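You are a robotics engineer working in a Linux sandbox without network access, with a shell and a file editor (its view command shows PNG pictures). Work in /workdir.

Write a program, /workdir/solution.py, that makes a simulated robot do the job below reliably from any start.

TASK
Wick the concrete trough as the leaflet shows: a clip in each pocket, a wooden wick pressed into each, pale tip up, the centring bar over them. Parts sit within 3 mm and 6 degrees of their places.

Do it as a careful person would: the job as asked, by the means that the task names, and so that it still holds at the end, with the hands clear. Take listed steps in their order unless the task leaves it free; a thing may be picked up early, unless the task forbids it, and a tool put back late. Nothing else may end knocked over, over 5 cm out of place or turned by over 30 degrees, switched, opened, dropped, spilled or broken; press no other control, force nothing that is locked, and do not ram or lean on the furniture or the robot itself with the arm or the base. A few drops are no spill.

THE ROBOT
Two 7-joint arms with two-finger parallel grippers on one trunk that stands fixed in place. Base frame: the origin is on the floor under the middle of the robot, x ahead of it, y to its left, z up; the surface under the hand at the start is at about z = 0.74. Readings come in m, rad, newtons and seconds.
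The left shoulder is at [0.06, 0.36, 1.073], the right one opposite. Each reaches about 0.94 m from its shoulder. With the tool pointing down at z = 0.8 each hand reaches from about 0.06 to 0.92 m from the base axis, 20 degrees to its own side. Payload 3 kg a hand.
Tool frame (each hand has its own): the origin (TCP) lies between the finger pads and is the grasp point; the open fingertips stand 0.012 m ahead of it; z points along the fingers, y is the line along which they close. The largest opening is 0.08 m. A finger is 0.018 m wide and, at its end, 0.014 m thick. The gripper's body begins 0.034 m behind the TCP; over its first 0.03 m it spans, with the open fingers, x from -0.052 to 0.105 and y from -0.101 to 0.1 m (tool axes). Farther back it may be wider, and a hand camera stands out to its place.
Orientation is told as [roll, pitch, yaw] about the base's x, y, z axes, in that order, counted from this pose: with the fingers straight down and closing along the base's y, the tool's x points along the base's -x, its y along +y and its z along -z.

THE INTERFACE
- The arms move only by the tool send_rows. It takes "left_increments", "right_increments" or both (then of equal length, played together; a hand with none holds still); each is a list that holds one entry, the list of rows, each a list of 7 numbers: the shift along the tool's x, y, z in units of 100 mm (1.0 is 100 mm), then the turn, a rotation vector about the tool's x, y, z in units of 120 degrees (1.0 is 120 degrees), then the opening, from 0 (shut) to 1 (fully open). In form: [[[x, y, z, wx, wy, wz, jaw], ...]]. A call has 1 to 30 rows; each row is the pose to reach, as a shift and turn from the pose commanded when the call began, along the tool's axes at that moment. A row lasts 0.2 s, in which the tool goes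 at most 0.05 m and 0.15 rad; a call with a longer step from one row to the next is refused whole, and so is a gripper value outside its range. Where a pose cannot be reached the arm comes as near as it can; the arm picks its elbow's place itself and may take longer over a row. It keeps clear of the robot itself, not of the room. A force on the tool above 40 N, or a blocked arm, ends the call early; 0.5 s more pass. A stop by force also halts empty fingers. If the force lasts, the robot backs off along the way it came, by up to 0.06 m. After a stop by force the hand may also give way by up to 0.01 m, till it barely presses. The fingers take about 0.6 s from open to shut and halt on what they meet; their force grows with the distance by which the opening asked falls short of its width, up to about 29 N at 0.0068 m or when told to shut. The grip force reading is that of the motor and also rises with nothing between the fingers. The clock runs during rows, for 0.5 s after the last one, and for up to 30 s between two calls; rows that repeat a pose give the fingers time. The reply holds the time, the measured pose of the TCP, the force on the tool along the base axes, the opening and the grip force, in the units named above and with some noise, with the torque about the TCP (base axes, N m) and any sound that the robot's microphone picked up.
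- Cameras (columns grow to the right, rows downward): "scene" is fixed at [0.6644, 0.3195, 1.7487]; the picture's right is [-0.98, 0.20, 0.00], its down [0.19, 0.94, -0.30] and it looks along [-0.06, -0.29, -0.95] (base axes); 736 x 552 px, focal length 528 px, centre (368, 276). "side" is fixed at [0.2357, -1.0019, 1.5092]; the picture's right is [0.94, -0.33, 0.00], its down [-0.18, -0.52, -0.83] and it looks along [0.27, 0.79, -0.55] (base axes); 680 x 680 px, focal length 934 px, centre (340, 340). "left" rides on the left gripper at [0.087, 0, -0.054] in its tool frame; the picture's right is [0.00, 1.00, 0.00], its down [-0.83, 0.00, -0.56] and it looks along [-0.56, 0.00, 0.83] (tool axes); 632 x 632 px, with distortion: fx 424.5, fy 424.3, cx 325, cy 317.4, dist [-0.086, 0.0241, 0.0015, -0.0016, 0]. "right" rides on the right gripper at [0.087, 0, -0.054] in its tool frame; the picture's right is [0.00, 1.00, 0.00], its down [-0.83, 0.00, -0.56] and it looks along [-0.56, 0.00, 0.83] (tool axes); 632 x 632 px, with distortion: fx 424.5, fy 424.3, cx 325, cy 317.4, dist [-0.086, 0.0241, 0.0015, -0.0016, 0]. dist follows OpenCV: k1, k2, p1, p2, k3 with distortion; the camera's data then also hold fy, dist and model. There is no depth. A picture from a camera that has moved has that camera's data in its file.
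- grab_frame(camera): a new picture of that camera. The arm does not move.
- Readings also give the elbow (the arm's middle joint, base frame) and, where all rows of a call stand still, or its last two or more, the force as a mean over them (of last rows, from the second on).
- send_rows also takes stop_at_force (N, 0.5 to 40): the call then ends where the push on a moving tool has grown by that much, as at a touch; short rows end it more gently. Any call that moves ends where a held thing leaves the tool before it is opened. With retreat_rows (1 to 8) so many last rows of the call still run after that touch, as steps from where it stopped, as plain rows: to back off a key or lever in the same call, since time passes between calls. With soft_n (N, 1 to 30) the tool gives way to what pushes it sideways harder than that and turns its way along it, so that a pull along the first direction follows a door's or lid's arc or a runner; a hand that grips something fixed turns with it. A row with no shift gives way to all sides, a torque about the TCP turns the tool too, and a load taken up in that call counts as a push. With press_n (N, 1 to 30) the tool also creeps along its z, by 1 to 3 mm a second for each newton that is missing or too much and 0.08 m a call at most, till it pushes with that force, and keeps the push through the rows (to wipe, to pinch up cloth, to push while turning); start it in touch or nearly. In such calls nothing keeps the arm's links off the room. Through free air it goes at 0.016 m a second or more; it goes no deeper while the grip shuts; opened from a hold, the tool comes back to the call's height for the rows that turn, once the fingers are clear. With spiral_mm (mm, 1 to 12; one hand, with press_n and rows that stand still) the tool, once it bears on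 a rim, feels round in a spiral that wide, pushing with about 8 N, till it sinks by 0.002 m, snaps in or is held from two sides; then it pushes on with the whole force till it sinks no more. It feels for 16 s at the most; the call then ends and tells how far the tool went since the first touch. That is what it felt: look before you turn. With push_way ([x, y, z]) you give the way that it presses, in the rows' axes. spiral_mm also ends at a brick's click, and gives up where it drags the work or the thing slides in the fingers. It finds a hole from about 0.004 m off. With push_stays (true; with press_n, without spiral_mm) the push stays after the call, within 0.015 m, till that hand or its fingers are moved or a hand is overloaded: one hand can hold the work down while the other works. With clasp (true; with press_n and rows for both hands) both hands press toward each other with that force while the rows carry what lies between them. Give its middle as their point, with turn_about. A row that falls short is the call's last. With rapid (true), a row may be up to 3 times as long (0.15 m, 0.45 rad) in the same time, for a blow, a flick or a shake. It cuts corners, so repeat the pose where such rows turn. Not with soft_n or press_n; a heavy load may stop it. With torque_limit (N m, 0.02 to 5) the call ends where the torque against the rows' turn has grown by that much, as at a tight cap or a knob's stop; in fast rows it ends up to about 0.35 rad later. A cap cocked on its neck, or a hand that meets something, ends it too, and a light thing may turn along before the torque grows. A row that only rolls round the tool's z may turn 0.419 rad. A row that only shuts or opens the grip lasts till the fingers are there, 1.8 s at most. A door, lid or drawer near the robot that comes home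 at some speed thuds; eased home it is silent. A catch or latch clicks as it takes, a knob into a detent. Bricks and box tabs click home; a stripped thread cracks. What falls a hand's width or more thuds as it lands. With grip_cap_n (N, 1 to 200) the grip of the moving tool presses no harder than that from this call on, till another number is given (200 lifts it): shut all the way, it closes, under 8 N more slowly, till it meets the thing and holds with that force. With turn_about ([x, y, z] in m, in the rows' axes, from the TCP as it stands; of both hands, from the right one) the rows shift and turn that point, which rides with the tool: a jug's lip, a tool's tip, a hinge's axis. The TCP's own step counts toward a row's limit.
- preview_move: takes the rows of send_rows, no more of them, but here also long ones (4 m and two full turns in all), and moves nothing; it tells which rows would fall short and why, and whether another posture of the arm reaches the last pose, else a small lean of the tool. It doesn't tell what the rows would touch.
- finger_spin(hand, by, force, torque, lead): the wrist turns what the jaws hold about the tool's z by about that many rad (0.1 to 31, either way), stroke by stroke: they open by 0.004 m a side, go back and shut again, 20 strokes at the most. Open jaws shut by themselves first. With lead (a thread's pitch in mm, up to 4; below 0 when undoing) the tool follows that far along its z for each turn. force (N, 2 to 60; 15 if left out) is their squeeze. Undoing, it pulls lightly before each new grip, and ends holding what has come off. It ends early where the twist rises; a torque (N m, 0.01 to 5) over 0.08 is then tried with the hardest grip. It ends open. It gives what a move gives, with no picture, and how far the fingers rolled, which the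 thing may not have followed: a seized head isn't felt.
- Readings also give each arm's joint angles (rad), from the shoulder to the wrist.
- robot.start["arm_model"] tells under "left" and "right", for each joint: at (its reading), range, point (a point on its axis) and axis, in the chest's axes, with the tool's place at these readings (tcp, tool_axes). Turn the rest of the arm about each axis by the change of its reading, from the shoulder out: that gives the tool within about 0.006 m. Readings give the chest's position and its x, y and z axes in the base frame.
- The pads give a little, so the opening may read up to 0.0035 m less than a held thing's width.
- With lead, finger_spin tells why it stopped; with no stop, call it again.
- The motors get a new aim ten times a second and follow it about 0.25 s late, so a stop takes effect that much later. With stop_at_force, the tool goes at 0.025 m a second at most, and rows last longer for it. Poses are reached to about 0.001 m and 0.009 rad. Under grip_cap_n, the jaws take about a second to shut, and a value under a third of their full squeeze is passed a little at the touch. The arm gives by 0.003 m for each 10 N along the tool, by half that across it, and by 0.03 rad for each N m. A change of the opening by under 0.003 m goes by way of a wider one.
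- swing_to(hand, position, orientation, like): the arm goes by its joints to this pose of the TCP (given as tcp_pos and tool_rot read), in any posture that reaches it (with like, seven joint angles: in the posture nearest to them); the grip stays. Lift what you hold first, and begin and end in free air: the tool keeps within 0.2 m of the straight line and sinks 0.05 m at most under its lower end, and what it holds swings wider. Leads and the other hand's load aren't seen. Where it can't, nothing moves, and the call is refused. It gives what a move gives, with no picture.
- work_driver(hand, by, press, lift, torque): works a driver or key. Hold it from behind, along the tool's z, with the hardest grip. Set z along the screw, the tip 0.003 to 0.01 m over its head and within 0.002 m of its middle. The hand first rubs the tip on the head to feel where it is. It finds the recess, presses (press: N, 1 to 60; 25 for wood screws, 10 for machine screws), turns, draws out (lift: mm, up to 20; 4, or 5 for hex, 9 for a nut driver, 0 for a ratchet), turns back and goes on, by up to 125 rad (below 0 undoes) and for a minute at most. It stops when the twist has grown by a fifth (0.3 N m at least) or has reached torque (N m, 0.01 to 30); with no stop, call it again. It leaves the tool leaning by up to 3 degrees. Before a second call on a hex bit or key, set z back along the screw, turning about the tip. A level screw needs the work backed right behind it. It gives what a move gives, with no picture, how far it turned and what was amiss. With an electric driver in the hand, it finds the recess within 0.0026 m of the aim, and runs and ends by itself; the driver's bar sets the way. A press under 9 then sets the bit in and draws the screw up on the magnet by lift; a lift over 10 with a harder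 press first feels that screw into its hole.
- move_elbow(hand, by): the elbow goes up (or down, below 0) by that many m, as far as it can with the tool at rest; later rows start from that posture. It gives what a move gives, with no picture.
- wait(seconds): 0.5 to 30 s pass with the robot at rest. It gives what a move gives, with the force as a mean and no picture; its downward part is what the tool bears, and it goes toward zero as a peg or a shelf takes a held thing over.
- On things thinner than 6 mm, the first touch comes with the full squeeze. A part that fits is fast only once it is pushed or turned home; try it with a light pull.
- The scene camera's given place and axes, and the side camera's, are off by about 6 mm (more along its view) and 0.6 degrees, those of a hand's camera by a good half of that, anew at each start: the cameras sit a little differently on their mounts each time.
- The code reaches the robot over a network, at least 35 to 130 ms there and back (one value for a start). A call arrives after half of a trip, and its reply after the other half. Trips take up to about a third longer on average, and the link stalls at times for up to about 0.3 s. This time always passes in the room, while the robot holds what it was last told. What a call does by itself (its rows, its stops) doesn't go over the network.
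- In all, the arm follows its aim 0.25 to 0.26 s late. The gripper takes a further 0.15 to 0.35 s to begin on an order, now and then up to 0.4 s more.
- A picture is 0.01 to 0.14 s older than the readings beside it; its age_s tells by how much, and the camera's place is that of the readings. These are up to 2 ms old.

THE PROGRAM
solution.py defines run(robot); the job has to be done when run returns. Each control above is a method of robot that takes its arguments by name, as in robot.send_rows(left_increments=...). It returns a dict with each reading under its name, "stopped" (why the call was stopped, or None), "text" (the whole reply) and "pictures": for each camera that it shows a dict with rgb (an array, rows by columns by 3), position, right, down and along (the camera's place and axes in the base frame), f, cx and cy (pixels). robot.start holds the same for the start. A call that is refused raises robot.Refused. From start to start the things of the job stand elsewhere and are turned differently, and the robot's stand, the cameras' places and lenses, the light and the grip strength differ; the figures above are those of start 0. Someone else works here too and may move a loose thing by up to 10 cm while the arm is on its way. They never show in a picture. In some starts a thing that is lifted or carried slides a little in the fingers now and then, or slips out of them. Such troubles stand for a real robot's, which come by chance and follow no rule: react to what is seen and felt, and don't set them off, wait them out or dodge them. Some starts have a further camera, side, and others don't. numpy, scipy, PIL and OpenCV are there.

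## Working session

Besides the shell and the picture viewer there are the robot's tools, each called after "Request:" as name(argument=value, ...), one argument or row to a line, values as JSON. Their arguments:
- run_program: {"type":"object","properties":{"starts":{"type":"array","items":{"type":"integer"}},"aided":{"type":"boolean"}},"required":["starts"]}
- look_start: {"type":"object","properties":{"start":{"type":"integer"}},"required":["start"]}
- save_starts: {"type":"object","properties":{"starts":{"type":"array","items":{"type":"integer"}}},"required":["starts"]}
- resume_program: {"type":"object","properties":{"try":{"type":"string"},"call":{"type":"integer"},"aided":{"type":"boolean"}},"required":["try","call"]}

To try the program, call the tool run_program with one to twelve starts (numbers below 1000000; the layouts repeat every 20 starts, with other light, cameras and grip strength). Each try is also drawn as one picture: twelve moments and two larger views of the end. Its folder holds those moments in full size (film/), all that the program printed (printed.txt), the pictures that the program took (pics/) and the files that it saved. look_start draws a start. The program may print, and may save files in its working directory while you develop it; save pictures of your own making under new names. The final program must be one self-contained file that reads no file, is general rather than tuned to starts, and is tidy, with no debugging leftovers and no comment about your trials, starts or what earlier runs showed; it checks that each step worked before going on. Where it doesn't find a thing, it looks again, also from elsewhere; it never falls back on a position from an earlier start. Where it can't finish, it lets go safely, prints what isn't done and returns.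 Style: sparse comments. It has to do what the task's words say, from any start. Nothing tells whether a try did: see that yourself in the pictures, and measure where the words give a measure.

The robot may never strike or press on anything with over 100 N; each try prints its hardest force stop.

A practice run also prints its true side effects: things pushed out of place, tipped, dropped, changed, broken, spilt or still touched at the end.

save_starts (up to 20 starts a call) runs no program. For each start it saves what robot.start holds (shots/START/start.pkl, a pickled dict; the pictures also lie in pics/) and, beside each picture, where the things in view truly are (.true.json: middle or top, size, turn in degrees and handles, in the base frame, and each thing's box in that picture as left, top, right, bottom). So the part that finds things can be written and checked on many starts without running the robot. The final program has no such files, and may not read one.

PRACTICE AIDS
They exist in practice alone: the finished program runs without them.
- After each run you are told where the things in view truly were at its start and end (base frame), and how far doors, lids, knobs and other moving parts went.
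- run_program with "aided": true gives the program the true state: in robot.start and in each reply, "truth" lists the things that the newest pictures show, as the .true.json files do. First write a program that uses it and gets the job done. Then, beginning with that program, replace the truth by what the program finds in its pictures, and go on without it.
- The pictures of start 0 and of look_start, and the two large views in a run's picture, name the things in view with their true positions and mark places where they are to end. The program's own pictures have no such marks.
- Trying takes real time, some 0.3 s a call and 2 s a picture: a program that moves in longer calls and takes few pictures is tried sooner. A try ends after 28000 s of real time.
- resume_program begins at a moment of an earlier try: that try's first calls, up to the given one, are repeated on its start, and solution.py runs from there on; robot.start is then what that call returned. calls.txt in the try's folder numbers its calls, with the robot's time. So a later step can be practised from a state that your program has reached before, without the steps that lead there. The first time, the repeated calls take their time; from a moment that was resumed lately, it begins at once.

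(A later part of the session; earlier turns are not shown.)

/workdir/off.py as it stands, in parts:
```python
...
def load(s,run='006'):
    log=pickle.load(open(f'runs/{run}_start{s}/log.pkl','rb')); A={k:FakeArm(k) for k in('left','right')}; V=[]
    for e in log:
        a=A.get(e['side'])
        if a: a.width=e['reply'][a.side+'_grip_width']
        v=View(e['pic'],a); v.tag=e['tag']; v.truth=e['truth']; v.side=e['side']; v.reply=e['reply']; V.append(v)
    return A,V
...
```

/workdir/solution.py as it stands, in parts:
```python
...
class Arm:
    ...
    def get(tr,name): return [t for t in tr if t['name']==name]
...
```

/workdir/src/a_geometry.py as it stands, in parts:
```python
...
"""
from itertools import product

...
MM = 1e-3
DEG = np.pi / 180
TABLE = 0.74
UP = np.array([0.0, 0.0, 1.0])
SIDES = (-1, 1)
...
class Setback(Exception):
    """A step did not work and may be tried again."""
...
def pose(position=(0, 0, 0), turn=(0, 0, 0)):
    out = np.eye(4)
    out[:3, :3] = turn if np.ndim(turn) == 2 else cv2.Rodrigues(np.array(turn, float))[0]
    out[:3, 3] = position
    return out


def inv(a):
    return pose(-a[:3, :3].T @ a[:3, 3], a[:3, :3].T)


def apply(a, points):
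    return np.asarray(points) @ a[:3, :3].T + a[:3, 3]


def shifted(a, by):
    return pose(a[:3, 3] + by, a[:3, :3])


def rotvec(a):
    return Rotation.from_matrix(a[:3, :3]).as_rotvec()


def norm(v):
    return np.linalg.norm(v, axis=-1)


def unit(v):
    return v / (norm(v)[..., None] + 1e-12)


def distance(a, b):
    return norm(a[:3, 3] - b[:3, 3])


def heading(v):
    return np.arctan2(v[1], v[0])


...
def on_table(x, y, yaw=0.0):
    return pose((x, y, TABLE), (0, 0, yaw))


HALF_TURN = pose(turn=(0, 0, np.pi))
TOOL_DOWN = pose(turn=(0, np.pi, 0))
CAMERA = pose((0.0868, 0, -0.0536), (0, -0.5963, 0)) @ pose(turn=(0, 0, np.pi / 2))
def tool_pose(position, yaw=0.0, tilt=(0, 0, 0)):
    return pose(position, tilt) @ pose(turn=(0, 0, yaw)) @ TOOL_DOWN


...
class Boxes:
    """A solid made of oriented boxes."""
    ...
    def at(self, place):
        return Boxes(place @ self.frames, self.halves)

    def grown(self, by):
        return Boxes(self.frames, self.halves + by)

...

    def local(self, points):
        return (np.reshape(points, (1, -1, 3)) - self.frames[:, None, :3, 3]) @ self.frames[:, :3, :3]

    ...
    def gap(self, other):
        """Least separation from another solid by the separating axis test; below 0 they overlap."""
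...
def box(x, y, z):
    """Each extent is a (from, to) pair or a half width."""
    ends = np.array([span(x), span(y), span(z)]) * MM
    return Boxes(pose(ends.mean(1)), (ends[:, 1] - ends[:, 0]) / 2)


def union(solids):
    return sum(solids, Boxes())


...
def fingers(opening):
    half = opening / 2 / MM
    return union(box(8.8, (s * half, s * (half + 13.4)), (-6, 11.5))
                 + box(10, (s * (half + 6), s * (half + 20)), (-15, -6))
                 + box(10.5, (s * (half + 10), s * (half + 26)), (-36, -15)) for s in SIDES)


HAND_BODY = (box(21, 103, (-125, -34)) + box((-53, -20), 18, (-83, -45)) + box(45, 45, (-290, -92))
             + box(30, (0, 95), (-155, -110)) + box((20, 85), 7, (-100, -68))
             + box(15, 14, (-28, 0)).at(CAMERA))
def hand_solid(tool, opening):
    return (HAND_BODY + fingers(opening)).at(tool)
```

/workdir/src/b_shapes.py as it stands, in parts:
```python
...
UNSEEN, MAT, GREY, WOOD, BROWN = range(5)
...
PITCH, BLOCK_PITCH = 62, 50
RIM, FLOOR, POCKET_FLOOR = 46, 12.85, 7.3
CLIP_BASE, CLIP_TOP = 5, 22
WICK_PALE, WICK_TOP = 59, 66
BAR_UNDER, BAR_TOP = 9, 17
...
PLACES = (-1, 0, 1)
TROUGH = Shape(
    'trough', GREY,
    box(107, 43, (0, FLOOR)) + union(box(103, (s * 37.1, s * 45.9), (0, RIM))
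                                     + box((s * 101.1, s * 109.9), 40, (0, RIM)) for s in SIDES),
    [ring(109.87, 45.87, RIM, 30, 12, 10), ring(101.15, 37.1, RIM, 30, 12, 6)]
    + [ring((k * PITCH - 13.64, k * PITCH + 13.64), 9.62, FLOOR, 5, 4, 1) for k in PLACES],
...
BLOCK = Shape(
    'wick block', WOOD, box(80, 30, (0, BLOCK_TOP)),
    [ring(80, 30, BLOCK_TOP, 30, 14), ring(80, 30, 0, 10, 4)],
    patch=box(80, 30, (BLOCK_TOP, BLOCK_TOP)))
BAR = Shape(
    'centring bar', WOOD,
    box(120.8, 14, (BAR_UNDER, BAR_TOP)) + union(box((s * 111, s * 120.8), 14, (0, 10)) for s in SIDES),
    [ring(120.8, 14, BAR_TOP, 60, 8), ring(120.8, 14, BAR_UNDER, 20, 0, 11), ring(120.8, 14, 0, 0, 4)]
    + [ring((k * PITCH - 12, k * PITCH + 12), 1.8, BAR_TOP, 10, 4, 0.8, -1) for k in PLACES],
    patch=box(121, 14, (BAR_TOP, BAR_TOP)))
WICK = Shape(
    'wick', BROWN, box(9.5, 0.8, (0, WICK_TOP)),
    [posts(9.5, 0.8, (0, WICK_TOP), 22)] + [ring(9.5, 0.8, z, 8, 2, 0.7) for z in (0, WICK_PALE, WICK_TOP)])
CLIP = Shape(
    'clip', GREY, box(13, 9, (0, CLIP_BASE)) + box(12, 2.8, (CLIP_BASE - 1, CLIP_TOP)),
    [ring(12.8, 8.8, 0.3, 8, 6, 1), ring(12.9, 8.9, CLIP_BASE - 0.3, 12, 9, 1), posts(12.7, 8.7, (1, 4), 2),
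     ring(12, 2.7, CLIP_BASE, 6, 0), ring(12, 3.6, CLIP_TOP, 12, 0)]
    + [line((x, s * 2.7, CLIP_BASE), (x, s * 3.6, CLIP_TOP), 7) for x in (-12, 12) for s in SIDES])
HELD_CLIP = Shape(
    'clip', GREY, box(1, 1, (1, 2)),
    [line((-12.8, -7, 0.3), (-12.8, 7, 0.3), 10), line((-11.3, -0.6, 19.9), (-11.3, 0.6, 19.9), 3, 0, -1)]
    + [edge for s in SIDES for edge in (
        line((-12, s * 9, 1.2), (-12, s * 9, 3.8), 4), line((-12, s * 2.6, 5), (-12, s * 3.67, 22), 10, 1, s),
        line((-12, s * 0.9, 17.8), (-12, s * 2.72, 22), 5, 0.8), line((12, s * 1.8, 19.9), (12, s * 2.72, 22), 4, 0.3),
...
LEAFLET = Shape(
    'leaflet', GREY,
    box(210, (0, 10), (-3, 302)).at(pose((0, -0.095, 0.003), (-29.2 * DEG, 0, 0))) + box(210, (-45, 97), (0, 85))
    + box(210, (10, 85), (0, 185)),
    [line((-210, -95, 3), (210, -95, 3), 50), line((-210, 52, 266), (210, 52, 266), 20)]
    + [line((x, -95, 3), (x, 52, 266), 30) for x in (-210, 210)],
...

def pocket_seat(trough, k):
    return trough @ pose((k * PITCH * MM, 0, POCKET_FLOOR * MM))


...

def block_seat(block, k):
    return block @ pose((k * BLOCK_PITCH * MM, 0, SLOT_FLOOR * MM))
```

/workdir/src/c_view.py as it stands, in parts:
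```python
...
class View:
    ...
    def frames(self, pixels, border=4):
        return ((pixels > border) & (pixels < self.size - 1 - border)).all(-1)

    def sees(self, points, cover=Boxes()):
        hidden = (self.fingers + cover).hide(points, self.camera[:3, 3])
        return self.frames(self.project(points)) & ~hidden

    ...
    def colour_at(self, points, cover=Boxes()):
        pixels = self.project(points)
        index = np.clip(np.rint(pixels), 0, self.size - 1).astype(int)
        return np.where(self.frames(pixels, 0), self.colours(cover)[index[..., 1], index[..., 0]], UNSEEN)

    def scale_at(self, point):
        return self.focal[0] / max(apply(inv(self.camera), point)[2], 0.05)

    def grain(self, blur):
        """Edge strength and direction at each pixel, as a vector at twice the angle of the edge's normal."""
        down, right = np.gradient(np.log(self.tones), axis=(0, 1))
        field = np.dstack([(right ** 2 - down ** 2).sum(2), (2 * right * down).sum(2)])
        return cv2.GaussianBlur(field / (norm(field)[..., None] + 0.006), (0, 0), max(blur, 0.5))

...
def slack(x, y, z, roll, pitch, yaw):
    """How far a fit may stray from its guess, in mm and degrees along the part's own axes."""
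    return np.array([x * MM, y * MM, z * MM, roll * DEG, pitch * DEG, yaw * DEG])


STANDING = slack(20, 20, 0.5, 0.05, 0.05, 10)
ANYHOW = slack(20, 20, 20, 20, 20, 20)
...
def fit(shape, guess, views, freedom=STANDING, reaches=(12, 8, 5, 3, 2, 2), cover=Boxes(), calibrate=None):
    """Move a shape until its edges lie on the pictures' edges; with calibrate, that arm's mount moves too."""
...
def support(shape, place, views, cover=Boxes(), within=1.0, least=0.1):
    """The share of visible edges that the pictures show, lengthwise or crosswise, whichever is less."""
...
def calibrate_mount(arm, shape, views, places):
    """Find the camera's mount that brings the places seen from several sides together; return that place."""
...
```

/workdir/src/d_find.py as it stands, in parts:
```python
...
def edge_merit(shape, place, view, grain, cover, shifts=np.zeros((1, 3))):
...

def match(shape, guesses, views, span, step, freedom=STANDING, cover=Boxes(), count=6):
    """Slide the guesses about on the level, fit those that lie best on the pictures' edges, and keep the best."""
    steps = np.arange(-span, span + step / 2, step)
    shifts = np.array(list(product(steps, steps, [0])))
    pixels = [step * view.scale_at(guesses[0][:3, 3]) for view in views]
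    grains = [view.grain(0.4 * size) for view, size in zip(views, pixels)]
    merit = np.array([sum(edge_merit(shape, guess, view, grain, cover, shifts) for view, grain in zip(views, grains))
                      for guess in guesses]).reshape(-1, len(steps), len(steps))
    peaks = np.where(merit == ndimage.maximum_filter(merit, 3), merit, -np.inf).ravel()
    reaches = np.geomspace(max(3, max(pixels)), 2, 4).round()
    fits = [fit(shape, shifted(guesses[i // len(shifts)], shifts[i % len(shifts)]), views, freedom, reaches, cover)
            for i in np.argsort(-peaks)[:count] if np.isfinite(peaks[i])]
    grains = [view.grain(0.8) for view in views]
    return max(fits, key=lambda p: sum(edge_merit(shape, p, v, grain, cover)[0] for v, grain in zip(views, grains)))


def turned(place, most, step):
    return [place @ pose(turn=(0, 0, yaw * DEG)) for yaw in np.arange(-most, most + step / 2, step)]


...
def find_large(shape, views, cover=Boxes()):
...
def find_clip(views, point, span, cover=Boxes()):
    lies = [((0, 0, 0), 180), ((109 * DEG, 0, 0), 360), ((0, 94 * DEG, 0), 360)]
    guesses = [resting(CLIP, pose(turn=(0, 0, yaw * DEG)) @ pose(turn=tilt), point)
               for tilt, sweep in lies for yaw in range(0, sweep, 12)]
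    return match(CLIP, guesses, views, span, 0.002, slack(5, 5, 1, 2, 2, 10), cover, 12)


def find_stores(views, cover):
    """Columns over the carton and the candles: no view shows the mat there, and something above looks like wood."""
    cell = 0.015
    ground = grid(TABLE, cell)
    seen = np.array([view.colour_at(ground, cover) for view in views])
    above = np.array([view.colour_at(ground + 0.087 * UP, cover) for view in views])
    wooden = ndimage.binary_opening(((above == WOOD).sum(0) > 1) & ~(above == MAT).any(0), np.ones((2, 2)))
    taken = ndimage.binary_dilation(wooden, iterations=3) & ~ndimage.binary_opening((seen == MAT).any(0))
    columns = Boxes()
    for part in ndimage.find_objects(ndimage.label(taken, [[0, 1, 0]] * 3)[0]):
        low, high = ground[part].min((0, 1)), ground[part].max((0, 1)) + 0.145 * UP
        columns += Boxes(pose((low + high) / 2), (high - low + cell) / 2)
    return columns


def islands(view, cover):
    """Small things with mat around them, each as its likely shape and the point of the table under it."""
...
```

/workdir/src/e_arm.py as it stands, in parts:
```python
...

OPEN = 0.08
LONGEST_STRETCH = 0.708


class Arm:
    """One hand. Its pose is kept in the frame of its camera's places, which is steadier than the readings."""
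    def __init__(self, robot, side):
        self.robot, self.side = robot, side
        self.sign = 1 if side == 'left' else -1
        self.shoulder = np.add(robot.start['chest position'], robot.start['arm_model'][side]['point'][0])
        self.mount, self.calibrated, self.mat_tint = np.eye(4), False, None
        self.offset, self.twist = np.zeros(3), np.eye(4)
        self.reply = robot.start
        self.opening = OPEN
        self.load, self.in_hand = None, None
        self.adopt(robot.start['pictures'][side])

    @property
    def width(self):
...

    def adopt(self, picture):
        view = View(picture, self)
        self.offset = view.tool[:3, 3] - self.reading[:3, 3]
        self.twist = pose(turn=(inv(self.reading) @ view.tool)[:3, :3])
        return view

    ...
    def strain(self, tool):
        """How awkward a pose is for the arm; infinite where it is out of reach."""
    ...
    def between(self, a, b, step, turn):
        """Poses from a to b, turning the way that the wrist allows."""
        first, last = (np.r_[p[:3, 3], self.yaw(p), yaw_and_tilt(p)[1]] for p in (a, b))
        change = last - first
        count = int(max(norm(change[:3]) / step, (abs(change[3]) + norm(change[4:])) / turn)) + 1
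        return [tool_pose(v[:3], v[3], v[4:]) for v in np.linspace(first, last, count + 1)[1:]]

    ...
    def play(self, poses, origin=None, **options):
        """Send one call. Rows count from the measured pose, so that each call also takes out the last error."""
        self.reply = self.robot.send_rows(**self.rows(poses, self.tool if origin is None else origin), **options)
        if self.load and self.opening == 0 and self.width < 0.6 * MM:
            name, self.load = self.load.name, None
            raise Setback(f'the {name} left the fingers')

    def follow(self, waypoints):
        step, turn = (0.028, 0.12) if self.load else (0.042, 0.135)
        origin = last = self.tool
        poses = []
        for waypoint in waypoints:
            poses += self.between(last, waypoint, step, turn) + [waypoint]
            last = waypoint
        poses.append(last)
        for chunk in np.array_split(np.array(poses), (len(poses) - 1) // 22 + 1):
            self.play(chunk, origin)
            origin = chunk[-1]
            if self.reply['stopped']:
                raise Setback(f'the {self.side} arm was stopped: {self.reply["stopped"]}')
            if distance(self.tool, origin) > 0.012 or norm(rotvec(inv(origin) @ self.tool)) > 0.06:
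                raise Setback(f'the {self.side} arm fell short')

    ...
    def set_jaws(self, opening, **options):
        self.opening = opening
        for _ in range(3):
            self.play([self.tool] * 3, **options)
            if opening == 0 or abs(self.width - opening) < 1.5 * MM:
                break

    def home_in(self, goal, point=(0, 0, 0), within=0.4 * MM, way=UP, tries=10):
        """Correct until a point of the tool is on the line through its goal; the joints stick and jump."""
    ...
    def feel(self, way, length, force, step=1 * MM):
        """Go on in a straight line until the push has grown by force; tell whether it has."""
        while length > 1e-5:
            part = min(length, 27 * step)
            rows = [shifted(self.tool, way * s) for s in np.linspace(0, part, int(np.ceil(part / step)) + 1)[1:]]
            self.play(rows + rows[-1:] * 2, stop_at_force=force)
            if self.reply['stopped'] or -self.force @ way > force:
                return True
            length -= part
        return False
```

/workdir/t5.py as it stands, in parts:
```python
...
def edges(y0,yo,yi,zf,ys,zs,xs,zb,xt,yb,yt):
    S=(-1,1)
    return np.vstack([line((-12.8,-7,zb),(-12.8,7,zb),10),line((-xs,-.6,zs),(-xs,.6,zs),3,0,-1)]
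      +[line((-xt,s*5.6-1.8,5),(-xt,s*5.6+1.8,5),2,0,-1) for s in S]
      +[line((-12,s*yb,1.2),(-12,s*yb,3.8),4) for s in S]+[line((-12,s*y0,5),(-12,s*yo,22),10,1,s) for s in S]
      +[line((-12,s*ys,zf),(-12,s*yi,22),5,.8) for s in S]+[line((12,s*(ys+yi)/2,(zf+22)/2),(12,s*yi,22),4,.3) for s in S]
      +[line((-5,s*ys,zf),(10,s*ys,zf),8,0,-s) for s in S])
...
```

View /workdir/pics/m.png

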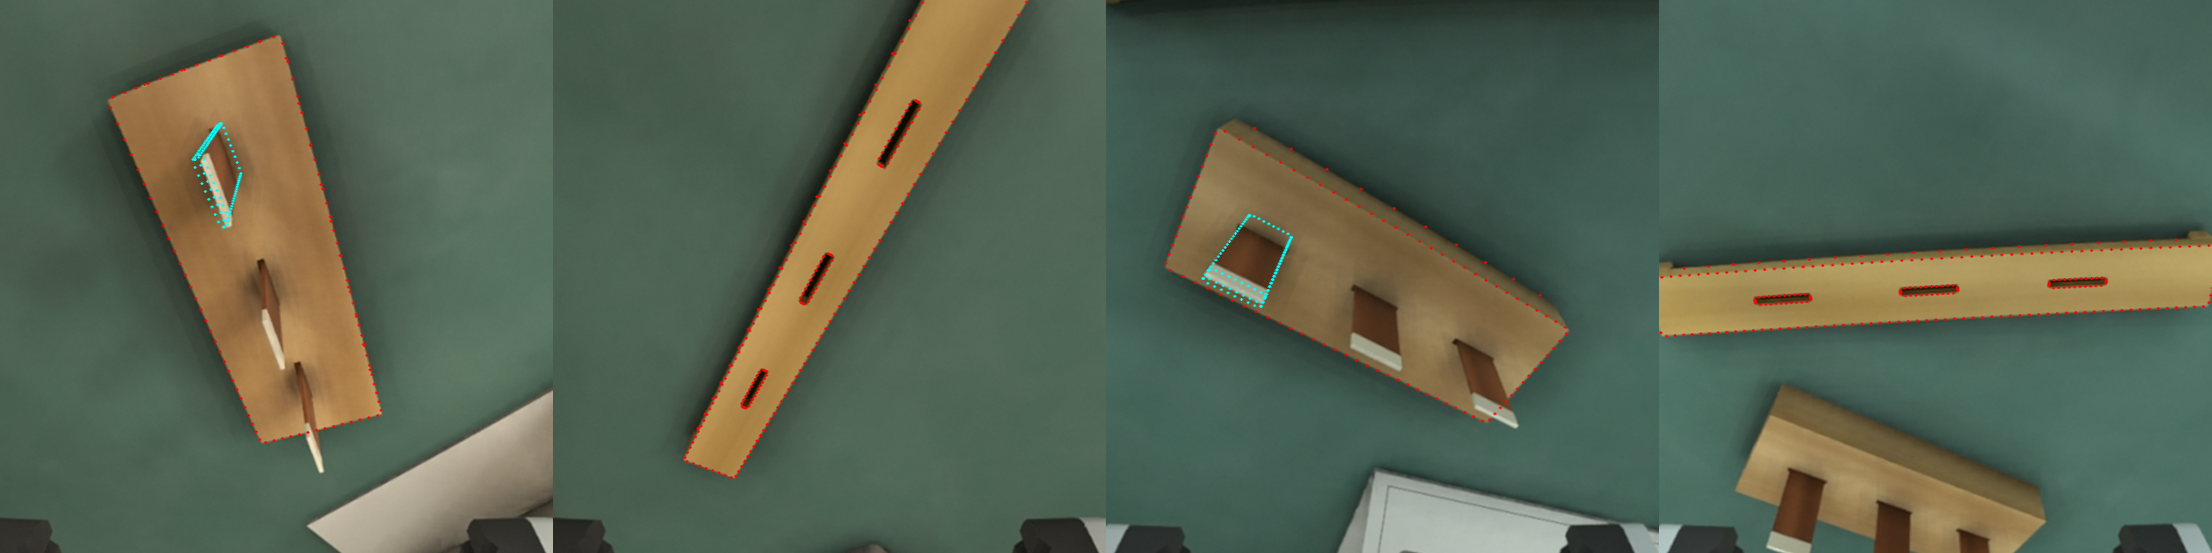

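```bash
cd /workdir && python - <<'EOF'
s=open('src/d_find.py').read()
a=s.index("def match("); b=s.index("def turned(")
s=s[:a]+'''def best_fit(shape, guesses, views, freedom, cover=Boxes(), reaches=(4, 3, 2, 2)):
    grains = [view.grain(0.8) for view in views]

    def merit(place):
        return (np.mean([edge_merit(shape, place, view, grain, cover) for view, grain in zip(views, grains)])
                + 0.3 * support(shape, place, views, cover, 0.7))

    return max((fit(shape, guess, views, freedom, reaches, cover) for guess in guesses), key=merit)


def match(shape, guesses, views, span, step, freedom=STANDING, cover=Boxes(), count=6):
    """Slide the guesses about on the level and fit those that lie best on the pictures' edges."""
    steps = np.arange(-span, span + step / 2, step)
    shifts = np.array(list(product(steps, steps, [0])))
    pixels = [step * view.scale_at(guesses[0][:3, 3]) for view in views]
    grains = [view.grain(0.4 * size) for view, size in zip(views, pixels)]
    merit = np.array([sum(edge_merit(shape, guess, view, grain, cover, shifts) for view, grain in zip(views, grains))
                      for guess in guesses]).reshape(-1, len(steps), len(steps))
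    peaks = np.where(merit == ndimage.maximum_filter(merit, 3), merit, -np.inf).ravel()
    likely = [shifted(guesses[i // len(shifts)], shifts[i % len(shifts)])
              for i in np.argsort(-peaks)[:count] if np.isfinite(peaks[i])]
    return best_fit(shape, likely, views, freedom, cover, np.geomspace(max(3, *pixels), 2, 4).round())


'''+s[b:]
s=s.replace("def find_stores(",'''def find_standing_wick(seat, views, cover):
    leans = [seat @ pose(turn=(roll * DEG, 0, 0)) for roll in np.arange(-3, 3.1, 0.75)]
    return best_fit(WICK, leans, views, slack(1, 0.5, 0.5, 2, 1, 1), cover)


def wick_shows(place, view, cover):
    """Whether the picture is brown where the wick's body should be."""
    body = apply(place, np.array(list(product((-6, 0, 6), [0], range(22, 56, 4)))) * MM)
    seen = view.colour_at(body)[view.sees(body, cover)]
    return len(seen) > 5 and (seen == BROWN).mean() > 0.5


def find_stores(''')
open('src/d_find.py','w').write(s)
s=open('src/c_view.py').read()
s=s.replace("STANDING = slack(20, 20, 0.5, 0.05, 0.05, 10)","STANDING = slack(20, 20, 1, 0.1, 0.1, 10)")
open('src/c_view.py','w').write(s)
s=open('src/a_geometry.py').read()
s=s.replace('''HALF_TURN =''','''def levelled(a):
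    return on_table(a[0, 3], a[1, 3], heading(a[:3, 0]))


HALF_TURN =''')
s=s.replace('''    def local(self, points):''','''    def lowest(self):
        return (self.frames[:, 2, 3] - (np.abs(self.frames[:, 2, :3]) * self.halves).sum(1)).min()

    def local(self, points):''')
open('src/a_geometry.py','w').write(s)
s=open('src/e_arm.py').read()
s=s.replace('''        self.load, self.in_hand = None, None
        self.adopt(robot.start['pictures'][side])
''','''        self.load, self.in_hand = None, None
        self.mat_tint = self.adopt(robot.start['pictures'][side]).mat_tint
        self.rest = tool_pose((0.4, self.sign * 0.62, 1.1), -self.sign * 0.7)
''')
s=s.replace('''    def adopt(self''','''    def solid(self, tool):
        hand = hand_solid(tool, max(self.opening, self.width))
        return hand + self.load.solid.at(tool @ self.in_hand) if self.load else hand

    def adopt(self''')
s+='''    def ease_to(self, goal, force=5):
        """A short straight move near things, ended by any touch."""
        self.play(self.between(self.tool, goal, max(0.005, distance(self.tool, goal) / 26), 0.05) + [goal] * 2,
                  stop_at_force=force)
        if self.reply['stopped']:
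            raise Setback(f'the {self.side} hand touched something on its way')


'''
s=s.replace("        return False\n\n\n    def ease_to","        return False\n\n    def ease_to")
open('src/e_arm.py','w').write(s)
EOF
cat > src/f_bench.py <<'EOF'
# ---------------------------------------------------------------- the bench

TRAVEL_HEIGHT = TABLE + 0.092


class Bench:
    """What is known to stand where. Parts in the trough are kept in its frame, by the number of their pocket."""

    def __init__(self):
        self.places = {}
        self.moved = set()
        self.stores = Boxes()
        self.loose = []
        self.stock = set(PLACES)
        self.clips, self.wicks = set(), {}
        self.barred = False

    def parts(self):
        yield from self.places.items()
        if BLOCK in self.places:
            yield from ((WICK, block_seat(self.places[BLOCK], k)) for k in self.stock)
        if TROUGH in self.places:
            yield from ((CLIP, self.seat(CLIP, k)) for k in self.clips)
            yield from ((WICK, self.seat(WICK, k)) for k in self.wicks)
            if self.barred:
                yield BAR, self.seat(BAR, 0)

    def seat(self, shape, k):
        return self.places[TROUGH] @ pose((k * PITCH * MM, 0, SEAT_HEIGHT[shape] * MM))

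    def solid(self, apart_from=None, place=None):
        """Everything on the table, apart from the given shape at the given place."""
        def other(shape, point, within):
            return shape is not apart_from or norm((point - apply(place, shape.middle))[:2]) > within

        return (self.stores + union(shape.solid.at(at) for shape, at in self.parts() if other(shape, at[:3, 3], 0.03))
                + union(box(14, 14, (0, 22 if shape is CLIP else 2)).at(pose(point))
                        for shape, point in self.loose if other(shape, point, 0.018)))

    def cover(self, apart_from=None, place=None):
        """What may hide a thing in a picture."""
        return union(shape.solid.at(at).grown(-0.3 * MM) for shape, at in self.parts()
                     if shape is not apart_from or distance(at, place) > 0.03)

    def notice(self, view):
        """Note the large things that have gone from their places, and the small ones lying about."""
        for shape, place in self.places.items():
            spread = np.array(list(product(np.linspace(-1, 1, 13), (-1, 0, 1), [0])))
            seen = view.colour_at(apply(place @ shape.patch.frames[0], spread * (shape.patch.halves[0] - 0.014)))
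            if (seen == MAT).sum() > max(2, 0.15 * (seen != UNSEEN).sum()):
                self.moved.add(shape)
        found = list(islands(view, (self.cover() + self.stores).grown(0.005)))
        around = np.array(list(product((-0.008, 0, 0.008), (-0.008, 0, 0.008), [0.005])))
        self.loose = found + [(shape, point) for shape, point in self.loose
                              if (view.colour_at(point + around) != MAT).any()
                              and all(norm(point - new) > 0.02 for _, new in found)]

    def raised(self, arm, tool, extra=0.0):
        return shifted(tool, UP * max(0, TRAVEL_HEIGHT + extra - arm.solid(tool).lowest()))

    def route(self, arm, goal):
        """Waypoints up, turned, across and down that stay clear of everything known."""
        things = self.solid()

        def room(tool):
            return arm.solid(tool).gap(things) if np.isfinite(arm.strain(tool)) else -np.inf

        def drawn_in(tool, by):
            return shifted(tool, by * unit((arm.shoulder - tool[:3, 3]) * (1, 1, 0)))

        start, end = self.raised(arm, arm.tool), self.raised(arm, goal)
        needed = min(0.02, max(room(start) - 0.002, 0.002), max(room(end) - 0.002, 0.002))
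        for extra, pull, share in product((0, 0.07, 0.2), (0, 0.06, 0.15), (0, 0.5, 1)):
            a, b = (drawn_in(self.raised(arm, tool, extra), pull) for tool in (start, end))
            height = max(a[2, 3], b[2, 3]) if arm.load else 0
            turning = np.maximum(a[:3, 3] + share * (b[:3, 3] - a[:3, 3]), (-np.inf, -np.inf, height))
            middle = [pose(turning, a[:3, :3]), pose(turning, b[:3, :3])] if arm.load or share else []
            way = [start, a, *middle, b, end]
            if all(room(p) > needed for u, v in zip(way, way[1:]) if not np.allclose(u, v)
                   for p in arm.between(u, v, 0.03, 0.2)):
                return way + [goal]
        raise Setback(f'no clear way for the {arm.side} hand')

    def vantage(self, arm, point, span, yaws=None, nod=0.0):
        """An easy pose from which the hand's camera sees a point from about that far, with one of those yaws."""
        outward = unit(np.cross(point - arm.shoulder, UP))
        sight = np.array([-np.sin(24 * DEG), 0, np.cos(24 * DEG)])
        options = []
        for yaw, slant, extra in product(np.arange(-np.pi, np.pi, 0.3) if yaws is None else yaws,
                                         (0, 0.2, 0.4, 0.6), (0, 0.04, 0.1, 0.2)):
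            turn = tool_pose((0, 0, 0), yaw, slant * outward) @ pose(turn=(0, nod, 0))
            tool = shifted(turn, point - apply(turn, CAMERA[:3, 3] + (span + extra) * sight))
            options.append((arm.strain(tool) + 0.3 * abs(arm.yaw(tool) - arm.yaw(arm.tool)) + 3 * slant + 20 * extra,
                            tool))
        things = self.solid()
        for _, tool in sorted(options, key=lambda option: option[0]):
            tool = self.raised(arm, tool)
            if np.isfinite(arm.strain(tool)) and arm.solid(tool).gap(things) > 0.012:
                return tool
        raise Setback(f'the {arm.side} hand cannot get a view there')


EOF
cat > src/g_grasp.py <<'EOF'
# ---------------------------------------------------------------- grasps

Grasp = namedtuple('Grasp', 'cost hold width opening')
WORKING_GRIP = {CLIP: (21.5, 6.1, 17), WICK: (52, 1.2, 14), BAR: (15.5, 27.5, 42)}


def hold_pose(point, closing, approach):
    return pose(point, np.column_stack([np.cross(closing, approach), closing, approach]))


def working_grasps(shape):
    """Grasps across a part from above, the tool leaning along it."""
    height, width, opening = np.array(WORKING_GRIP[shape]) * MM
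    for side, slant, narrow in product(SIDES, np.arange(-40, 41, 5) * DEG, (0, 1)):
        hold = hold_pose((0, 0, height), (0, side, 0), (np.sin(slant), 0, -np.cos(slant)))
        yield Grasp(4 * abs(slant) + narrow, hold, width, opening - narrow * 5 * MM)


def clearance(arm, tool, opening, things):
    if not np.isfinite(arm.strain(shifted(tool, 0.09 * UP))) or HAND_BODY.at(tool).lowest() < TABLE + 0.004:
        return -np.inf
    return min(fingers(opening).at(tool).gap(things), HAND_BODY.at(tool).gap(things) - 0.003)


def best_transfer(bench, arms, shape, sources, goals):
    """The easiest arm, grasp and pair of places, from sources as (cost, place, grasps) and goals as (cost, place)."""
    options = []
    for arm, (first_cost, place, grasps) in product(arms, sources):
        for grasp in grasps:
            pick = place @ grasp.hold
            cost = first_cost + grasp.cost + arm.strain(pick)
            if np.isfinite(cost):
                yaw = arm.yaw(pick)
                options += [(cost + last_cost + arm.strain(goal @ grasp.hold)
                             + 0.3 * abs(arm.yaw(goal @ grasp.hold) - yaw), arm, grasp, place, goal)
                            for last_cost, goal in goals]
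    best, least = None, np.inf
    for cost, arm, grasp, place, goal in sorted(options, key=lambda option: option[0]):
        if cost >= least:
            break
        room = np.inf if arm.load else clearance(arm, place @ grasp.hold, grasp.opening, bench.solid(shape, place))
        if room > 1.2 * MM:
            room = min(room, clearance(arm, goal @ grasp.hold, grasp.width + RELEASE, bench.solid(shape, place)))
        cost += max(0, 6 - room / MM) / 2
        if room > 1.2 * MM and cost < least:
            best, least = (arm, grasp, place, goal), cost
    return best


EOF
cat > src/h_job.py <<'EOF'
# ---------------------------------------------------------------- the job

Fitting = namedtuple('Fitting', 'depth touch press search')
FITTING = {
    CLIP: Fitting(FLOOR - POCKET_FLOOR, 3, 3, [(0, 0), (0, 0), (0.8, 0), (-0.8, 0), (0, 0.8), (0, -0.8), (1.6, 0), (-1.6, 0)]),
    WICK: Fitting(CLIP_TOP - CLIP_BASE, 3, 8, [(0, 0), (0, 0), (2, 0), (-2, 0), (4, 0), (-4, 0)]),
    BAR: Fitting(SEAT_HEIGHT[WICK] + WICK_TOP - RIM, 2.5, 3, [(0, 0), (0, 0.7), (0, -0.7), (0, 1.4), (0, -1.4)]),
}


def either_way(place):
    return [place, place @ HALF_TURN]


def nearest_way(place, like):
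    return place if place[:3, 0] @ like[:3, 0] > 0 else place @ HALF_TURN


class Job:
    def __init__(self, robot):
        self.robot = robot
        self.arms = [Arm(robot, 'right'), Arm(robot, 'left')]
        self.bench = Bench()
        self.surveyed = False

    # moving and looking

    def go(self, arm, goal):
        for other in self.arms:
            if other is not arm and distance(other.tool, other.rest) > 0.05 and self.bench.places:
                other.follow(self.bench.route(other, other.rest))
        arm.follow(self.bench.route(arm, goal))

    def look(self, arm):
        view = arm.look()
        self.bench.notice(view)
        if self.bench.moved:
            raise Setback('something has been moved')
        return view

    def look_at(self, arm, point, span, yaws=None):
        self.go(arm, self.bench.vantage(arm, point, span, yaws))
        return self.look(arm)

    def nearest_arm(self, point):
        return min(self.arms, key=lambda arm: norm(point - arm.shoulder) - 0.15 * (distance(arm.tool, arm.rest) > 0.05))

    def measure(self, shape, view):
        bench = self.bench
        guess = levelled(bench.places[shape])
        cover = bench.cover(shape, guess) + (view.arm.load.solid.at(view.arm.held) if view.arm.load else Boxes())
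        cover = cover.grown(1.5 * MM)
        place = fit(shape, guess, [view], cover=cover)
        if support(shape, place, [view], cover) < 0.8:
            place = match(shape, turned(guess, 3, 1), [view], 0.012, 0.002, cover=cover)
        if support(shape, place, [view], cover) < 0.55:
            bench.moved.add(shape)
            raise Setback(f'the {shape.name} is not where it was')
        bench.places[shape] = place
        return place

    def measure_load(self, arm, view):
        shape = HELD_CLIP if arm.load is CLIP else arm.load
        guess = view.tool @ arm.in_hand
        if arm.load is CLIP:
            guesses = [guess @ pose((x * MM, 0, 0)) for x in range(-3, 4)]
            place = best_fit(shape, guesses, [view], slack(2, 0.5, 1, 1, 1, 1))
        elif arm.load is WICK:
            place = fit(shape, guess, [view], slack(0.5, 0.5, 0.3, 0.5, 0.3, 0.3), (4, 3, 2, 2))
        else:
            place = fit(shape, guess, [view], slack(3, 1, 3, 1, 3, 2))
        arm.in_hand = inv(view.tool) @ place

    def survey(self):
        bench, views = self.bench, []
        for arm in self.arms:
            arm.opening = OPEN
            for tool in (tool_pose((0.4, arm.sign * 0.2, 1.15)), tool_pose((0.66, arm.sign * 0.3, 1.15), -arm.sign * 0.6),
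                         arm.rest):
                self.go(arm, tool)
                views.append(arm.look())
        for shapes in ((LEAFLET, TROUGH), (LEAFLET, TROUGH, BLOCK, BAR)):
            for shape in shapes:
                place = find_large(shape, views)
                if place is None:
                    raise Setback(f'the {shape.name} was not found')
                bench.places[shape] = levelled(place)
            for arm in self.arms:
                if not arm.calibrated:
                    self.calibrate(arm)
        bench.stores = find_stores(views, bench.cover().grown(0.008)).grown(0.008)
        for view in views:
            bench.notice(view)
        self.surveyed = True

    def calibrate(self, arm):
        trough = self.bench.places[TROUGH]
        middle = apply(trough, TROUGH.middle)
        views, places = [], []
        for span, yaw, nod in ((0.26, -1.2, 0), (0.2, -0.5, -0.25), (0.33, 0, 0), (0.24, 0.2, 0.25), (0.22, 1, 0)):
            yaws = [heading(middle - arm.shoulder) + arm.sign * yaw]
            self.go(arm, self.bench.vantage(arm, middle, span, yaws, nod))
            views.append(arm.look())
            places.append(match(TROUGH, turned(trough, 3, 1.5), views[-1:], 0.024, 0.003, slack(20, 20, 6, 0.5, 0.5, 5)))
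            if support(TROUGH, places[-1], views[-1:]) < 0.7:
                raise Setback('the trough is not where it was')
        self.bench.places[TROUGH] = trough = calibrate_mount(arm, TROUGH, views, places)
        arm.calibrated = all(support(TROUGH, trough, [view]) > 0.7 for view in views)
        if not arm.calibrated:
            arm.mount = np.eye(4)
            raise Setback('the views of the trough disagree')

    def seek(self, shape):
        bench = self.bench
        point = bench.places[shape][:3, 3]
        arm = next((arm for arm in self.arms if arm.load), None) or self.nearest_arm(point)
        for span in (0.32, 0.45):
            self.go(arm, bench.vantage(arm, point, span))
            view = arm.look()
            place = find_large(shape, [view], arm.load.solid.at(arm.held).grown(0.003) if arm.load else Boxes())
            if place is not None:
                bench.places[shape] = nearest_way(levelled(place), bench.places[shape])
                bench.moved.discard(shape)
                bench.notice(view)
                return
        self.surveyed = False
        raise Setback(f'the {shape.name} was not found')

    # taking and fitting

    def open_seats(self, shape):
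        bench = self.bench
        numbers = {CLIP: set(PLACES) - bench.clips, WICK: bench.clips - set(bench.wicks), BAR: {0}}[shape]
        return [(0, place) for k in numbers for place in either_way(bench.seat(shape, k))]

    def take(self, arm, shape, grasp, place, locate):
        """Pick up a part; locate gives its place in a new picture."""
        arm.opening = grasp.opening
        self.go(arm, self.bench.raised(arm, place @ grasp.hold))
        for height in (0.03 if shape is WICK else 0.018, 0):
            place = nearest_way(locate(self.look(arm), place), place)
            if height:
                arm.ease_to(shifted(place @ grasp.hold, height * UP))
        tool = place @ grasp.hold
        arm.ease_to(tool)
        arm.home_in(tool, within=0.5 * MM)
        in_hand = nearest_way(inv(arm.tool) @ place, TOOL_DOWN)
        arm.set_jaws(0)
        if abs(arm.width - grasp.width) > min(2.5 * MM, grasp.width / 2):
            arm.set_jaws(grasp.opening)
            raise Setback(f'the {shape.name} was not gripped')
        arm.load, arm.in_hand = shape, pose(in_hand[:3, 3] * (1, 0, 1), nearest_way(inv(grasp.hold), TOOL_DOWN)[:3, :3])
        arm.ease_to(shifted(arm.tool, 0.022 * UP), 10)

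    def fetch_clip(self):
        bench = self.bench
        points = [point for shape, point in bench.loose if shape is CLIP]
        if not points:
            self.surveyed = False
            raise Setback('no loose clip is in sight')
        point = min(points, key=lambda p: norm(p - bench.places[TROUGH][:3, 3]))
        view = self.look_at(self.nearest_arm(point), point, 0.18)
        near = [p for shape, p in bench.loose if shape is CLIP and norm(p - point) < 0.02]
        if not near:
            raise Setback('the clip is not where it was')
        place = find_clip([view], near[0], 0.012, bench.cover())
        plan = best_transfer(bench, self.arms, CLIP, [(0, levelled(place), list(working_grasps(CLIP)))],
                             self.open_seats(CLIP))

        def locate(view, guess):
            found = match(CLIP, turned(guess, 6, 6), [view], 0.004, 0.001, STANDING, bench.cover())
            if support(CLIP, found, [view], bench.cover()) < 0.35:
                raise Setback('the clip is not where it was')
            return found

        self.take(plan[0], CLIP, plan[1], plan[2], locate)

    def fetch_wick(self):
        bench = self.bench
        point = apply(bench.places[BLOCK], (0, 0, 0.04))
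        view = self.look_at(self.nearest_arm(point), point, 0.2)
        block = self.measure(BLOCK, view)
        sources = [(0, block_seat(block, k), list(working_grasps(WICK))) for k in bench.stock]
        arm, grasp, place, _ = best_transfer(bench, self.arms, WICK, sources, self.open_seats(WICK))
        k = min(bench.stock, key=lambda k: distance(block_seat(block, k), place))
        self.take(arm, WICK, grasp, place, lambda view, _: block_seat(self.measure(BLOCK, view), k))
        bench.stock.discard(k)

    def fetch_bar(self):
        bench = self.bench
        point = bench.places[BAR][:3, 3]
        bar = self.measure(BAR, self.look_at(self.nearest_arm(point), point, 0.24))
        arm, grasp, place, _ = best_transfer(bench, self.arms, BAR, [(0, bar, list(working_grasps(BAR)))],
                                             self.open_seats(BAR))
        self.take(arm, BAR, grasp, place, lambda view, _: self.measure(BAR, view))
        del bench.places[BAR]

    def deliver(self, arm):
        bench, shape = self.bench, arm.load
        fitting = FITTING[shape]
        grasp = Grasp(0, inv(arm.in_hand), arm.width, arm.width)
        seat = best_transfer(bench, [arm], shape, [(0, arm.held, [grasp])], self.open_seats(shape))[3]
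        k = min(PLACES, key=lambda k: distance(bench.seat(shape, k), seat))
        self.go(arm, bench.raised(arm, seat @ grasp.hold))

        def aim(offset=(0, 0)):
            view = self.look(arm)
            self.measure(TROUGH, view)
            self.measure_load(arm, view)
            return nearest_way(bench.seat(shape, k), seat) @ pose(np.array([*offset, fitting.depth + 4]) * MM) @ inv(arm.in_hand)

        arm.ease_to(aim())
        for offset in fitting.search:
            over = aim(offset)
            arm.home_in(over, arm.in_hand[:3, 3], 0.3 * MM)
            arm.feel(-UP, (fitting.depth + 7) * MM, fitting.touch)
            short = (arm.held - bench.seat(shape, k))[2, 3]
            print('short', short, offset)
            if short < 1.5 * MM:
                break
            arm.ease_to(over, 10)
        else:
            raise Setback(f'the {shape.name} does not go in')
        if fitting.press > fitting.touch:
            arm.play([arm.tool] * 8, press_n=fitting.press)
        arm.load = None
        arm.set_jaws(arm.width + RELEASE)
        if shape is CLIP:
            bench.clips.add(k)
        elif shape is WICK:
            bench.wicks[k] = None
        else:
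            bench.barred = True
        arm.ease_to(shifted(arm.tool, 0.03 * UP), 10)

    def inspect(self):
        bench = self.bench
        trough = bench.places[TROUGH]
        point = apply(trough, (0, 0, 0.04))
        arm = self.nearest_arm(point)
        arm.opening = OPEN
        along = heading(trough[:3, 0])
        for turn in (0.6, 1.57, 2.5):
            self.measure(TROUGH, self.look_at(arm, point, 0.2, [along + turn, along + turn + np.pi]))

    def step(self):
        bench = self.bench
        loaded = [arm for arm in self.arms if arm.load]
        if not self.surveyed:
            self.survey()
        elif bench.moved:
            self.seek(next(iter(bench.moved)))
        elif loaded:
            self.deliver(loaded[0])
        elif len(bench.clips) < 3:
            self.fetch_clip()
        elif len(bench.wicks) < 3:
            if not bench.wicks:
                self.inspect()
            self.fetch_wick()
        elif not bench.barred:
            self.inspect()
            self.fetch_bar()
        else:
            self.inspect()
            return True
        return False


def run(robot):
    job = Job(robot)
    setbacks = 0
    while setbacks < 6:
        try:
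            if job.step():
                break
        except (Setback, robot.Refused) as setback:
            print('Setback:', setback)
            setbacks += 1
    for arm in job.arms:
        job.go(arm, arm.rest)
EOF
python - <<'EOF'
s=open('src/b_shapes.py').read()
a=s.index("def pocket_seat"); b=s.index("def block_seat")
s=s[:a].rstrip()+"\nSEAT_HEIGHT = {CLIP: POCKET_FLOOR, WICK: POCKET_FLOOR + CLIP_BASE, BAR: RIM - BAR_UNDER}\n\n\n"+s[b:]
open('src/b_shapes.py','w').write(s)
s=open('src/a_geometry.py').read()
s=s.replace("from itertools","from collections import namedtuple\nfrom itertools")
open('src/a_geometry.py','w').write(s)
s=open('src/e_arm.py').read()
s=s.replace("OPEN = 0.08\n","OPEN = 0.08\nRELEASE = 0.008\n")
s=s.replace('''            poses += self.between(last, waypoint, step, turn) + [waypoint]
            last = waypoint
        poses.append''','''            if not np.allclose(last, waypoint):
                poses += self.between(last, waypoint, step, turn) + [waypoint]
            last = waypoint
        poses.append''')
open('src/e_arm.py','w').write(s)
EOF
cat > dbg.py <<'EOF'


# ======== development wrapper (not part of the final program)
import pickle, time, traceback
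_run = run
def run(robot):
    F = open('log.txt', 'w'); LOG = []; S = dict(t=0, where=[], truth=None)
    np.set_printoptions(precision=2, suppress=True, linewidth=200)
    def say(*a): print('%6.1f' % S['t'], *a, file=F); F.flush()
    def six(p): return np.r_[p[:3, 3] / MM, rotvec(p) / DEG]
    globals()['say'] = say
    class Proxy:
        start = robot.start; Refused = robot.Refused; n = 0; last = robot.start
        def __getattr__(s, name):
            def call(**kw):
                s.n += 1; r = getattr(robot, name)(**kw)
                if name == 'grab_frame':
                    c = kw['camera']; S['truth'] = r.get('truth')
                    a = [a for a in S['job'].arms if a.side == c]
                    LOG.append(dict(tag='/'.join(S['where']), side=c, pic=r['pictures'][c], truth=r.get('truth'), call=s.n,
                                    reply={k: v for k, v in s.last.items() if k not in ('pictures', 'truth', 'arm_model')},
                                    state=dict(mount=a[0].mount, load=a[0].load and a[0].load.name, in_hand=a[0].in_hand) if a else {},
                                    places={k.name: v for k, v in S['job'].bench.places.items()}))
                    say('#%d pic %d' % (s.n, len(LOG) - 1), c)
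                elif 'time_s' in r:
                    s.last = r; S['t'] = r['time_s']; sd = 'left' if 'left_increments' in kw or kw.get('hand') == 'left' else 'right'
                    heard = [l for l in r['text'].split('\n') if 'heard' in l]
                    say('#%d   .' % s.n, sd[0], len(kw.get(sd + '_increments', [[]])[0]), np.array(r[sd + '_tcp_pos']) * 1e3, 'w%.1f' % (r[sd + '_grip_width'] * 1e3),
                        r[sd + '_force'], {k: v for k, v in kw.items() if 'incr' not in k} or '', 'STOP ' + r['stopped'][:70] if r['stopped'] else '', heard or '')
                return r
            return call
    def wrap_method(cls, name, after=None):
        f = getattr(cls, name, None)
        if f is None: return
        def g(self, *a, **k):
            if cls is Job: S['job'] = self
            if after is None: say('>', name, *[getattr(x, 'name', getattr(x, 'side', '')) for x in a])
            S['where'].append(name); before = after and after(self, None, *a)
            try: r = f(self, *a, **k)
            except Exception as e:
                if len(S['where']) == 1: say('! ', repr(e))
                raise
            finally: S['where'].pop()
            if after: after(self, before, *a)
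            return r
        setattr(cls, name, g)
    def m_load(job, before, arm, view, *a):
        if before is None: return arm.in_hand
        sh = HELD_CLIP if arm.load is CLIP else arm.load; p = view.tool @ arm.in_hand
        t = [(np.array(t['centre']) - apply(p, arm.load.middle)) / MM for t in S['truth'] or [] if arm.load.name in t['name'] and 'block' not in t['name']]
        say('  load', arm.load.name, 'change', six(inv(before) @ arm.in_hand), 'sup %.2f' % support(sh, p, [view]), min(t, key=norm) if t else '')
    def m_meas(job, before, shape, view):
        if before is None: return job.bench.places[shape]
        say('  meas', shape.name, six(inv(before) @ job.bench.places[shape]), 'sup %.2f' % support(shape, job.bench.places[shape], [view], job.bench.cover(shape, before)))
    for n in [n for n in vars(Job) if n not in ('__init__', 'go', 'look', 'look_at', 'nearest_arm', 'measure', 'measure_load', 'open_seats', 'step', 'undone', 'free_spots') and callable(vars(Job)[n])]: wrap_method(Job, n)
    wrap_method(Job, 'measure_load', m_load); wrap_method(Job, 'measure', m_meas)
    t0 = time.process_time()
    try: _run(Proxy())
    except Exception: traceback.print_exc(file=F); print(traceback.format_exc()[-600:])
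    print('cpu %.0f s, robot %.0f s, %d pictures' % (time.process_time() - t0, S['t'], len(LOG)))
    pickle.dump(LOG, open('log.pkl', 'wb')); F.close()
EOF
cat src/*.py dbg.py > solution.py && python -c "import solution" && wc -l src/*.py && df -h . | tail -1
```

```text
  198 src/a_geometry.py
   69 src/b_shapes.py
  184 src/c_view.py
  135 src/d_find.py
  154 src/e_arm.py
  102 src/f_bench.py
   49 src/g_grasp.py
  281 src/h_job.py
 1172 total
/dev/vda        252G  2.4G   79G   3% /
```

Request:
run_program(
  starts=[7],
  aided=true,
)

```text
start 7: the program ran to its end; ended at 184 s after 98 calls; force stops 0; side effects: none; picture: runs/007_start7/film.png
truly, at the start (base frame, m): concrete trough middle [0.425, 0.017, 0.763], turned -99.0 degrees; wick clip middle [0.657, 0.059, 0.751], turned 135.0 degrees; wick clip middle [0.487, 0.198, 0.751], turned 114.0 degrees; wick clip middle [0.659, 0.13, 0.751], turned -141.0 degrees; centring bar middle [0.525, -0.31, 0.748], turned -64.0 degrees; wooden wick middle [0.652, -0.231, 0.781], turned -97.0 degrees; wooden wick middle [0.646, -0.281, 0.781], turned -97.0 degrees; wooden wick middle [0.64, -0.331, 0.781], turned -97.0 degrees; wick block middle [0.647, -0.281, 0.753], turned -97.0 degrees; leaflet middle [0.831, -0.015, 0.873], turned -84.0 degrees; wooden lid middle [0.888, 0.37, 0.819], turned -96.0 degrees
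truly, at the end (base frame, m): concrete trough middle [0.425, 0.017, 0.763], turned -99.0 degrees; wick clip middle [0.424, 0.018, 0.761], turned 82.0 degrees; wick clip middle [0.415, -0.044, 0.758], turned 81.0 degrees; wick clip middle [0.659, 0.13, 0.751], turned -141.0 degrees; centring bar middle [0.525, -0.31, 0.748], turned -64.0 degrees; wooden wick middle [0.652, -0.231, 0.781], turned -97.0 degrees; wooden wick middle [0.646, -0.281, 0.781], turned -97.0 degrees; wooden wick middle [0.64, -0.331, 0.781], turned -97.0 degrees
Setback: the trough is not where it was
Setback: the trough is not where it was
short -0.0002135813430881317 (0, 0)
Setback: the clip is not where it was
Setback: the clip is not where it was
Setback: the clip left the fingers
Setback: the clip is not where it was
cpu 26 s, robot 184 s, 34 pictures
```

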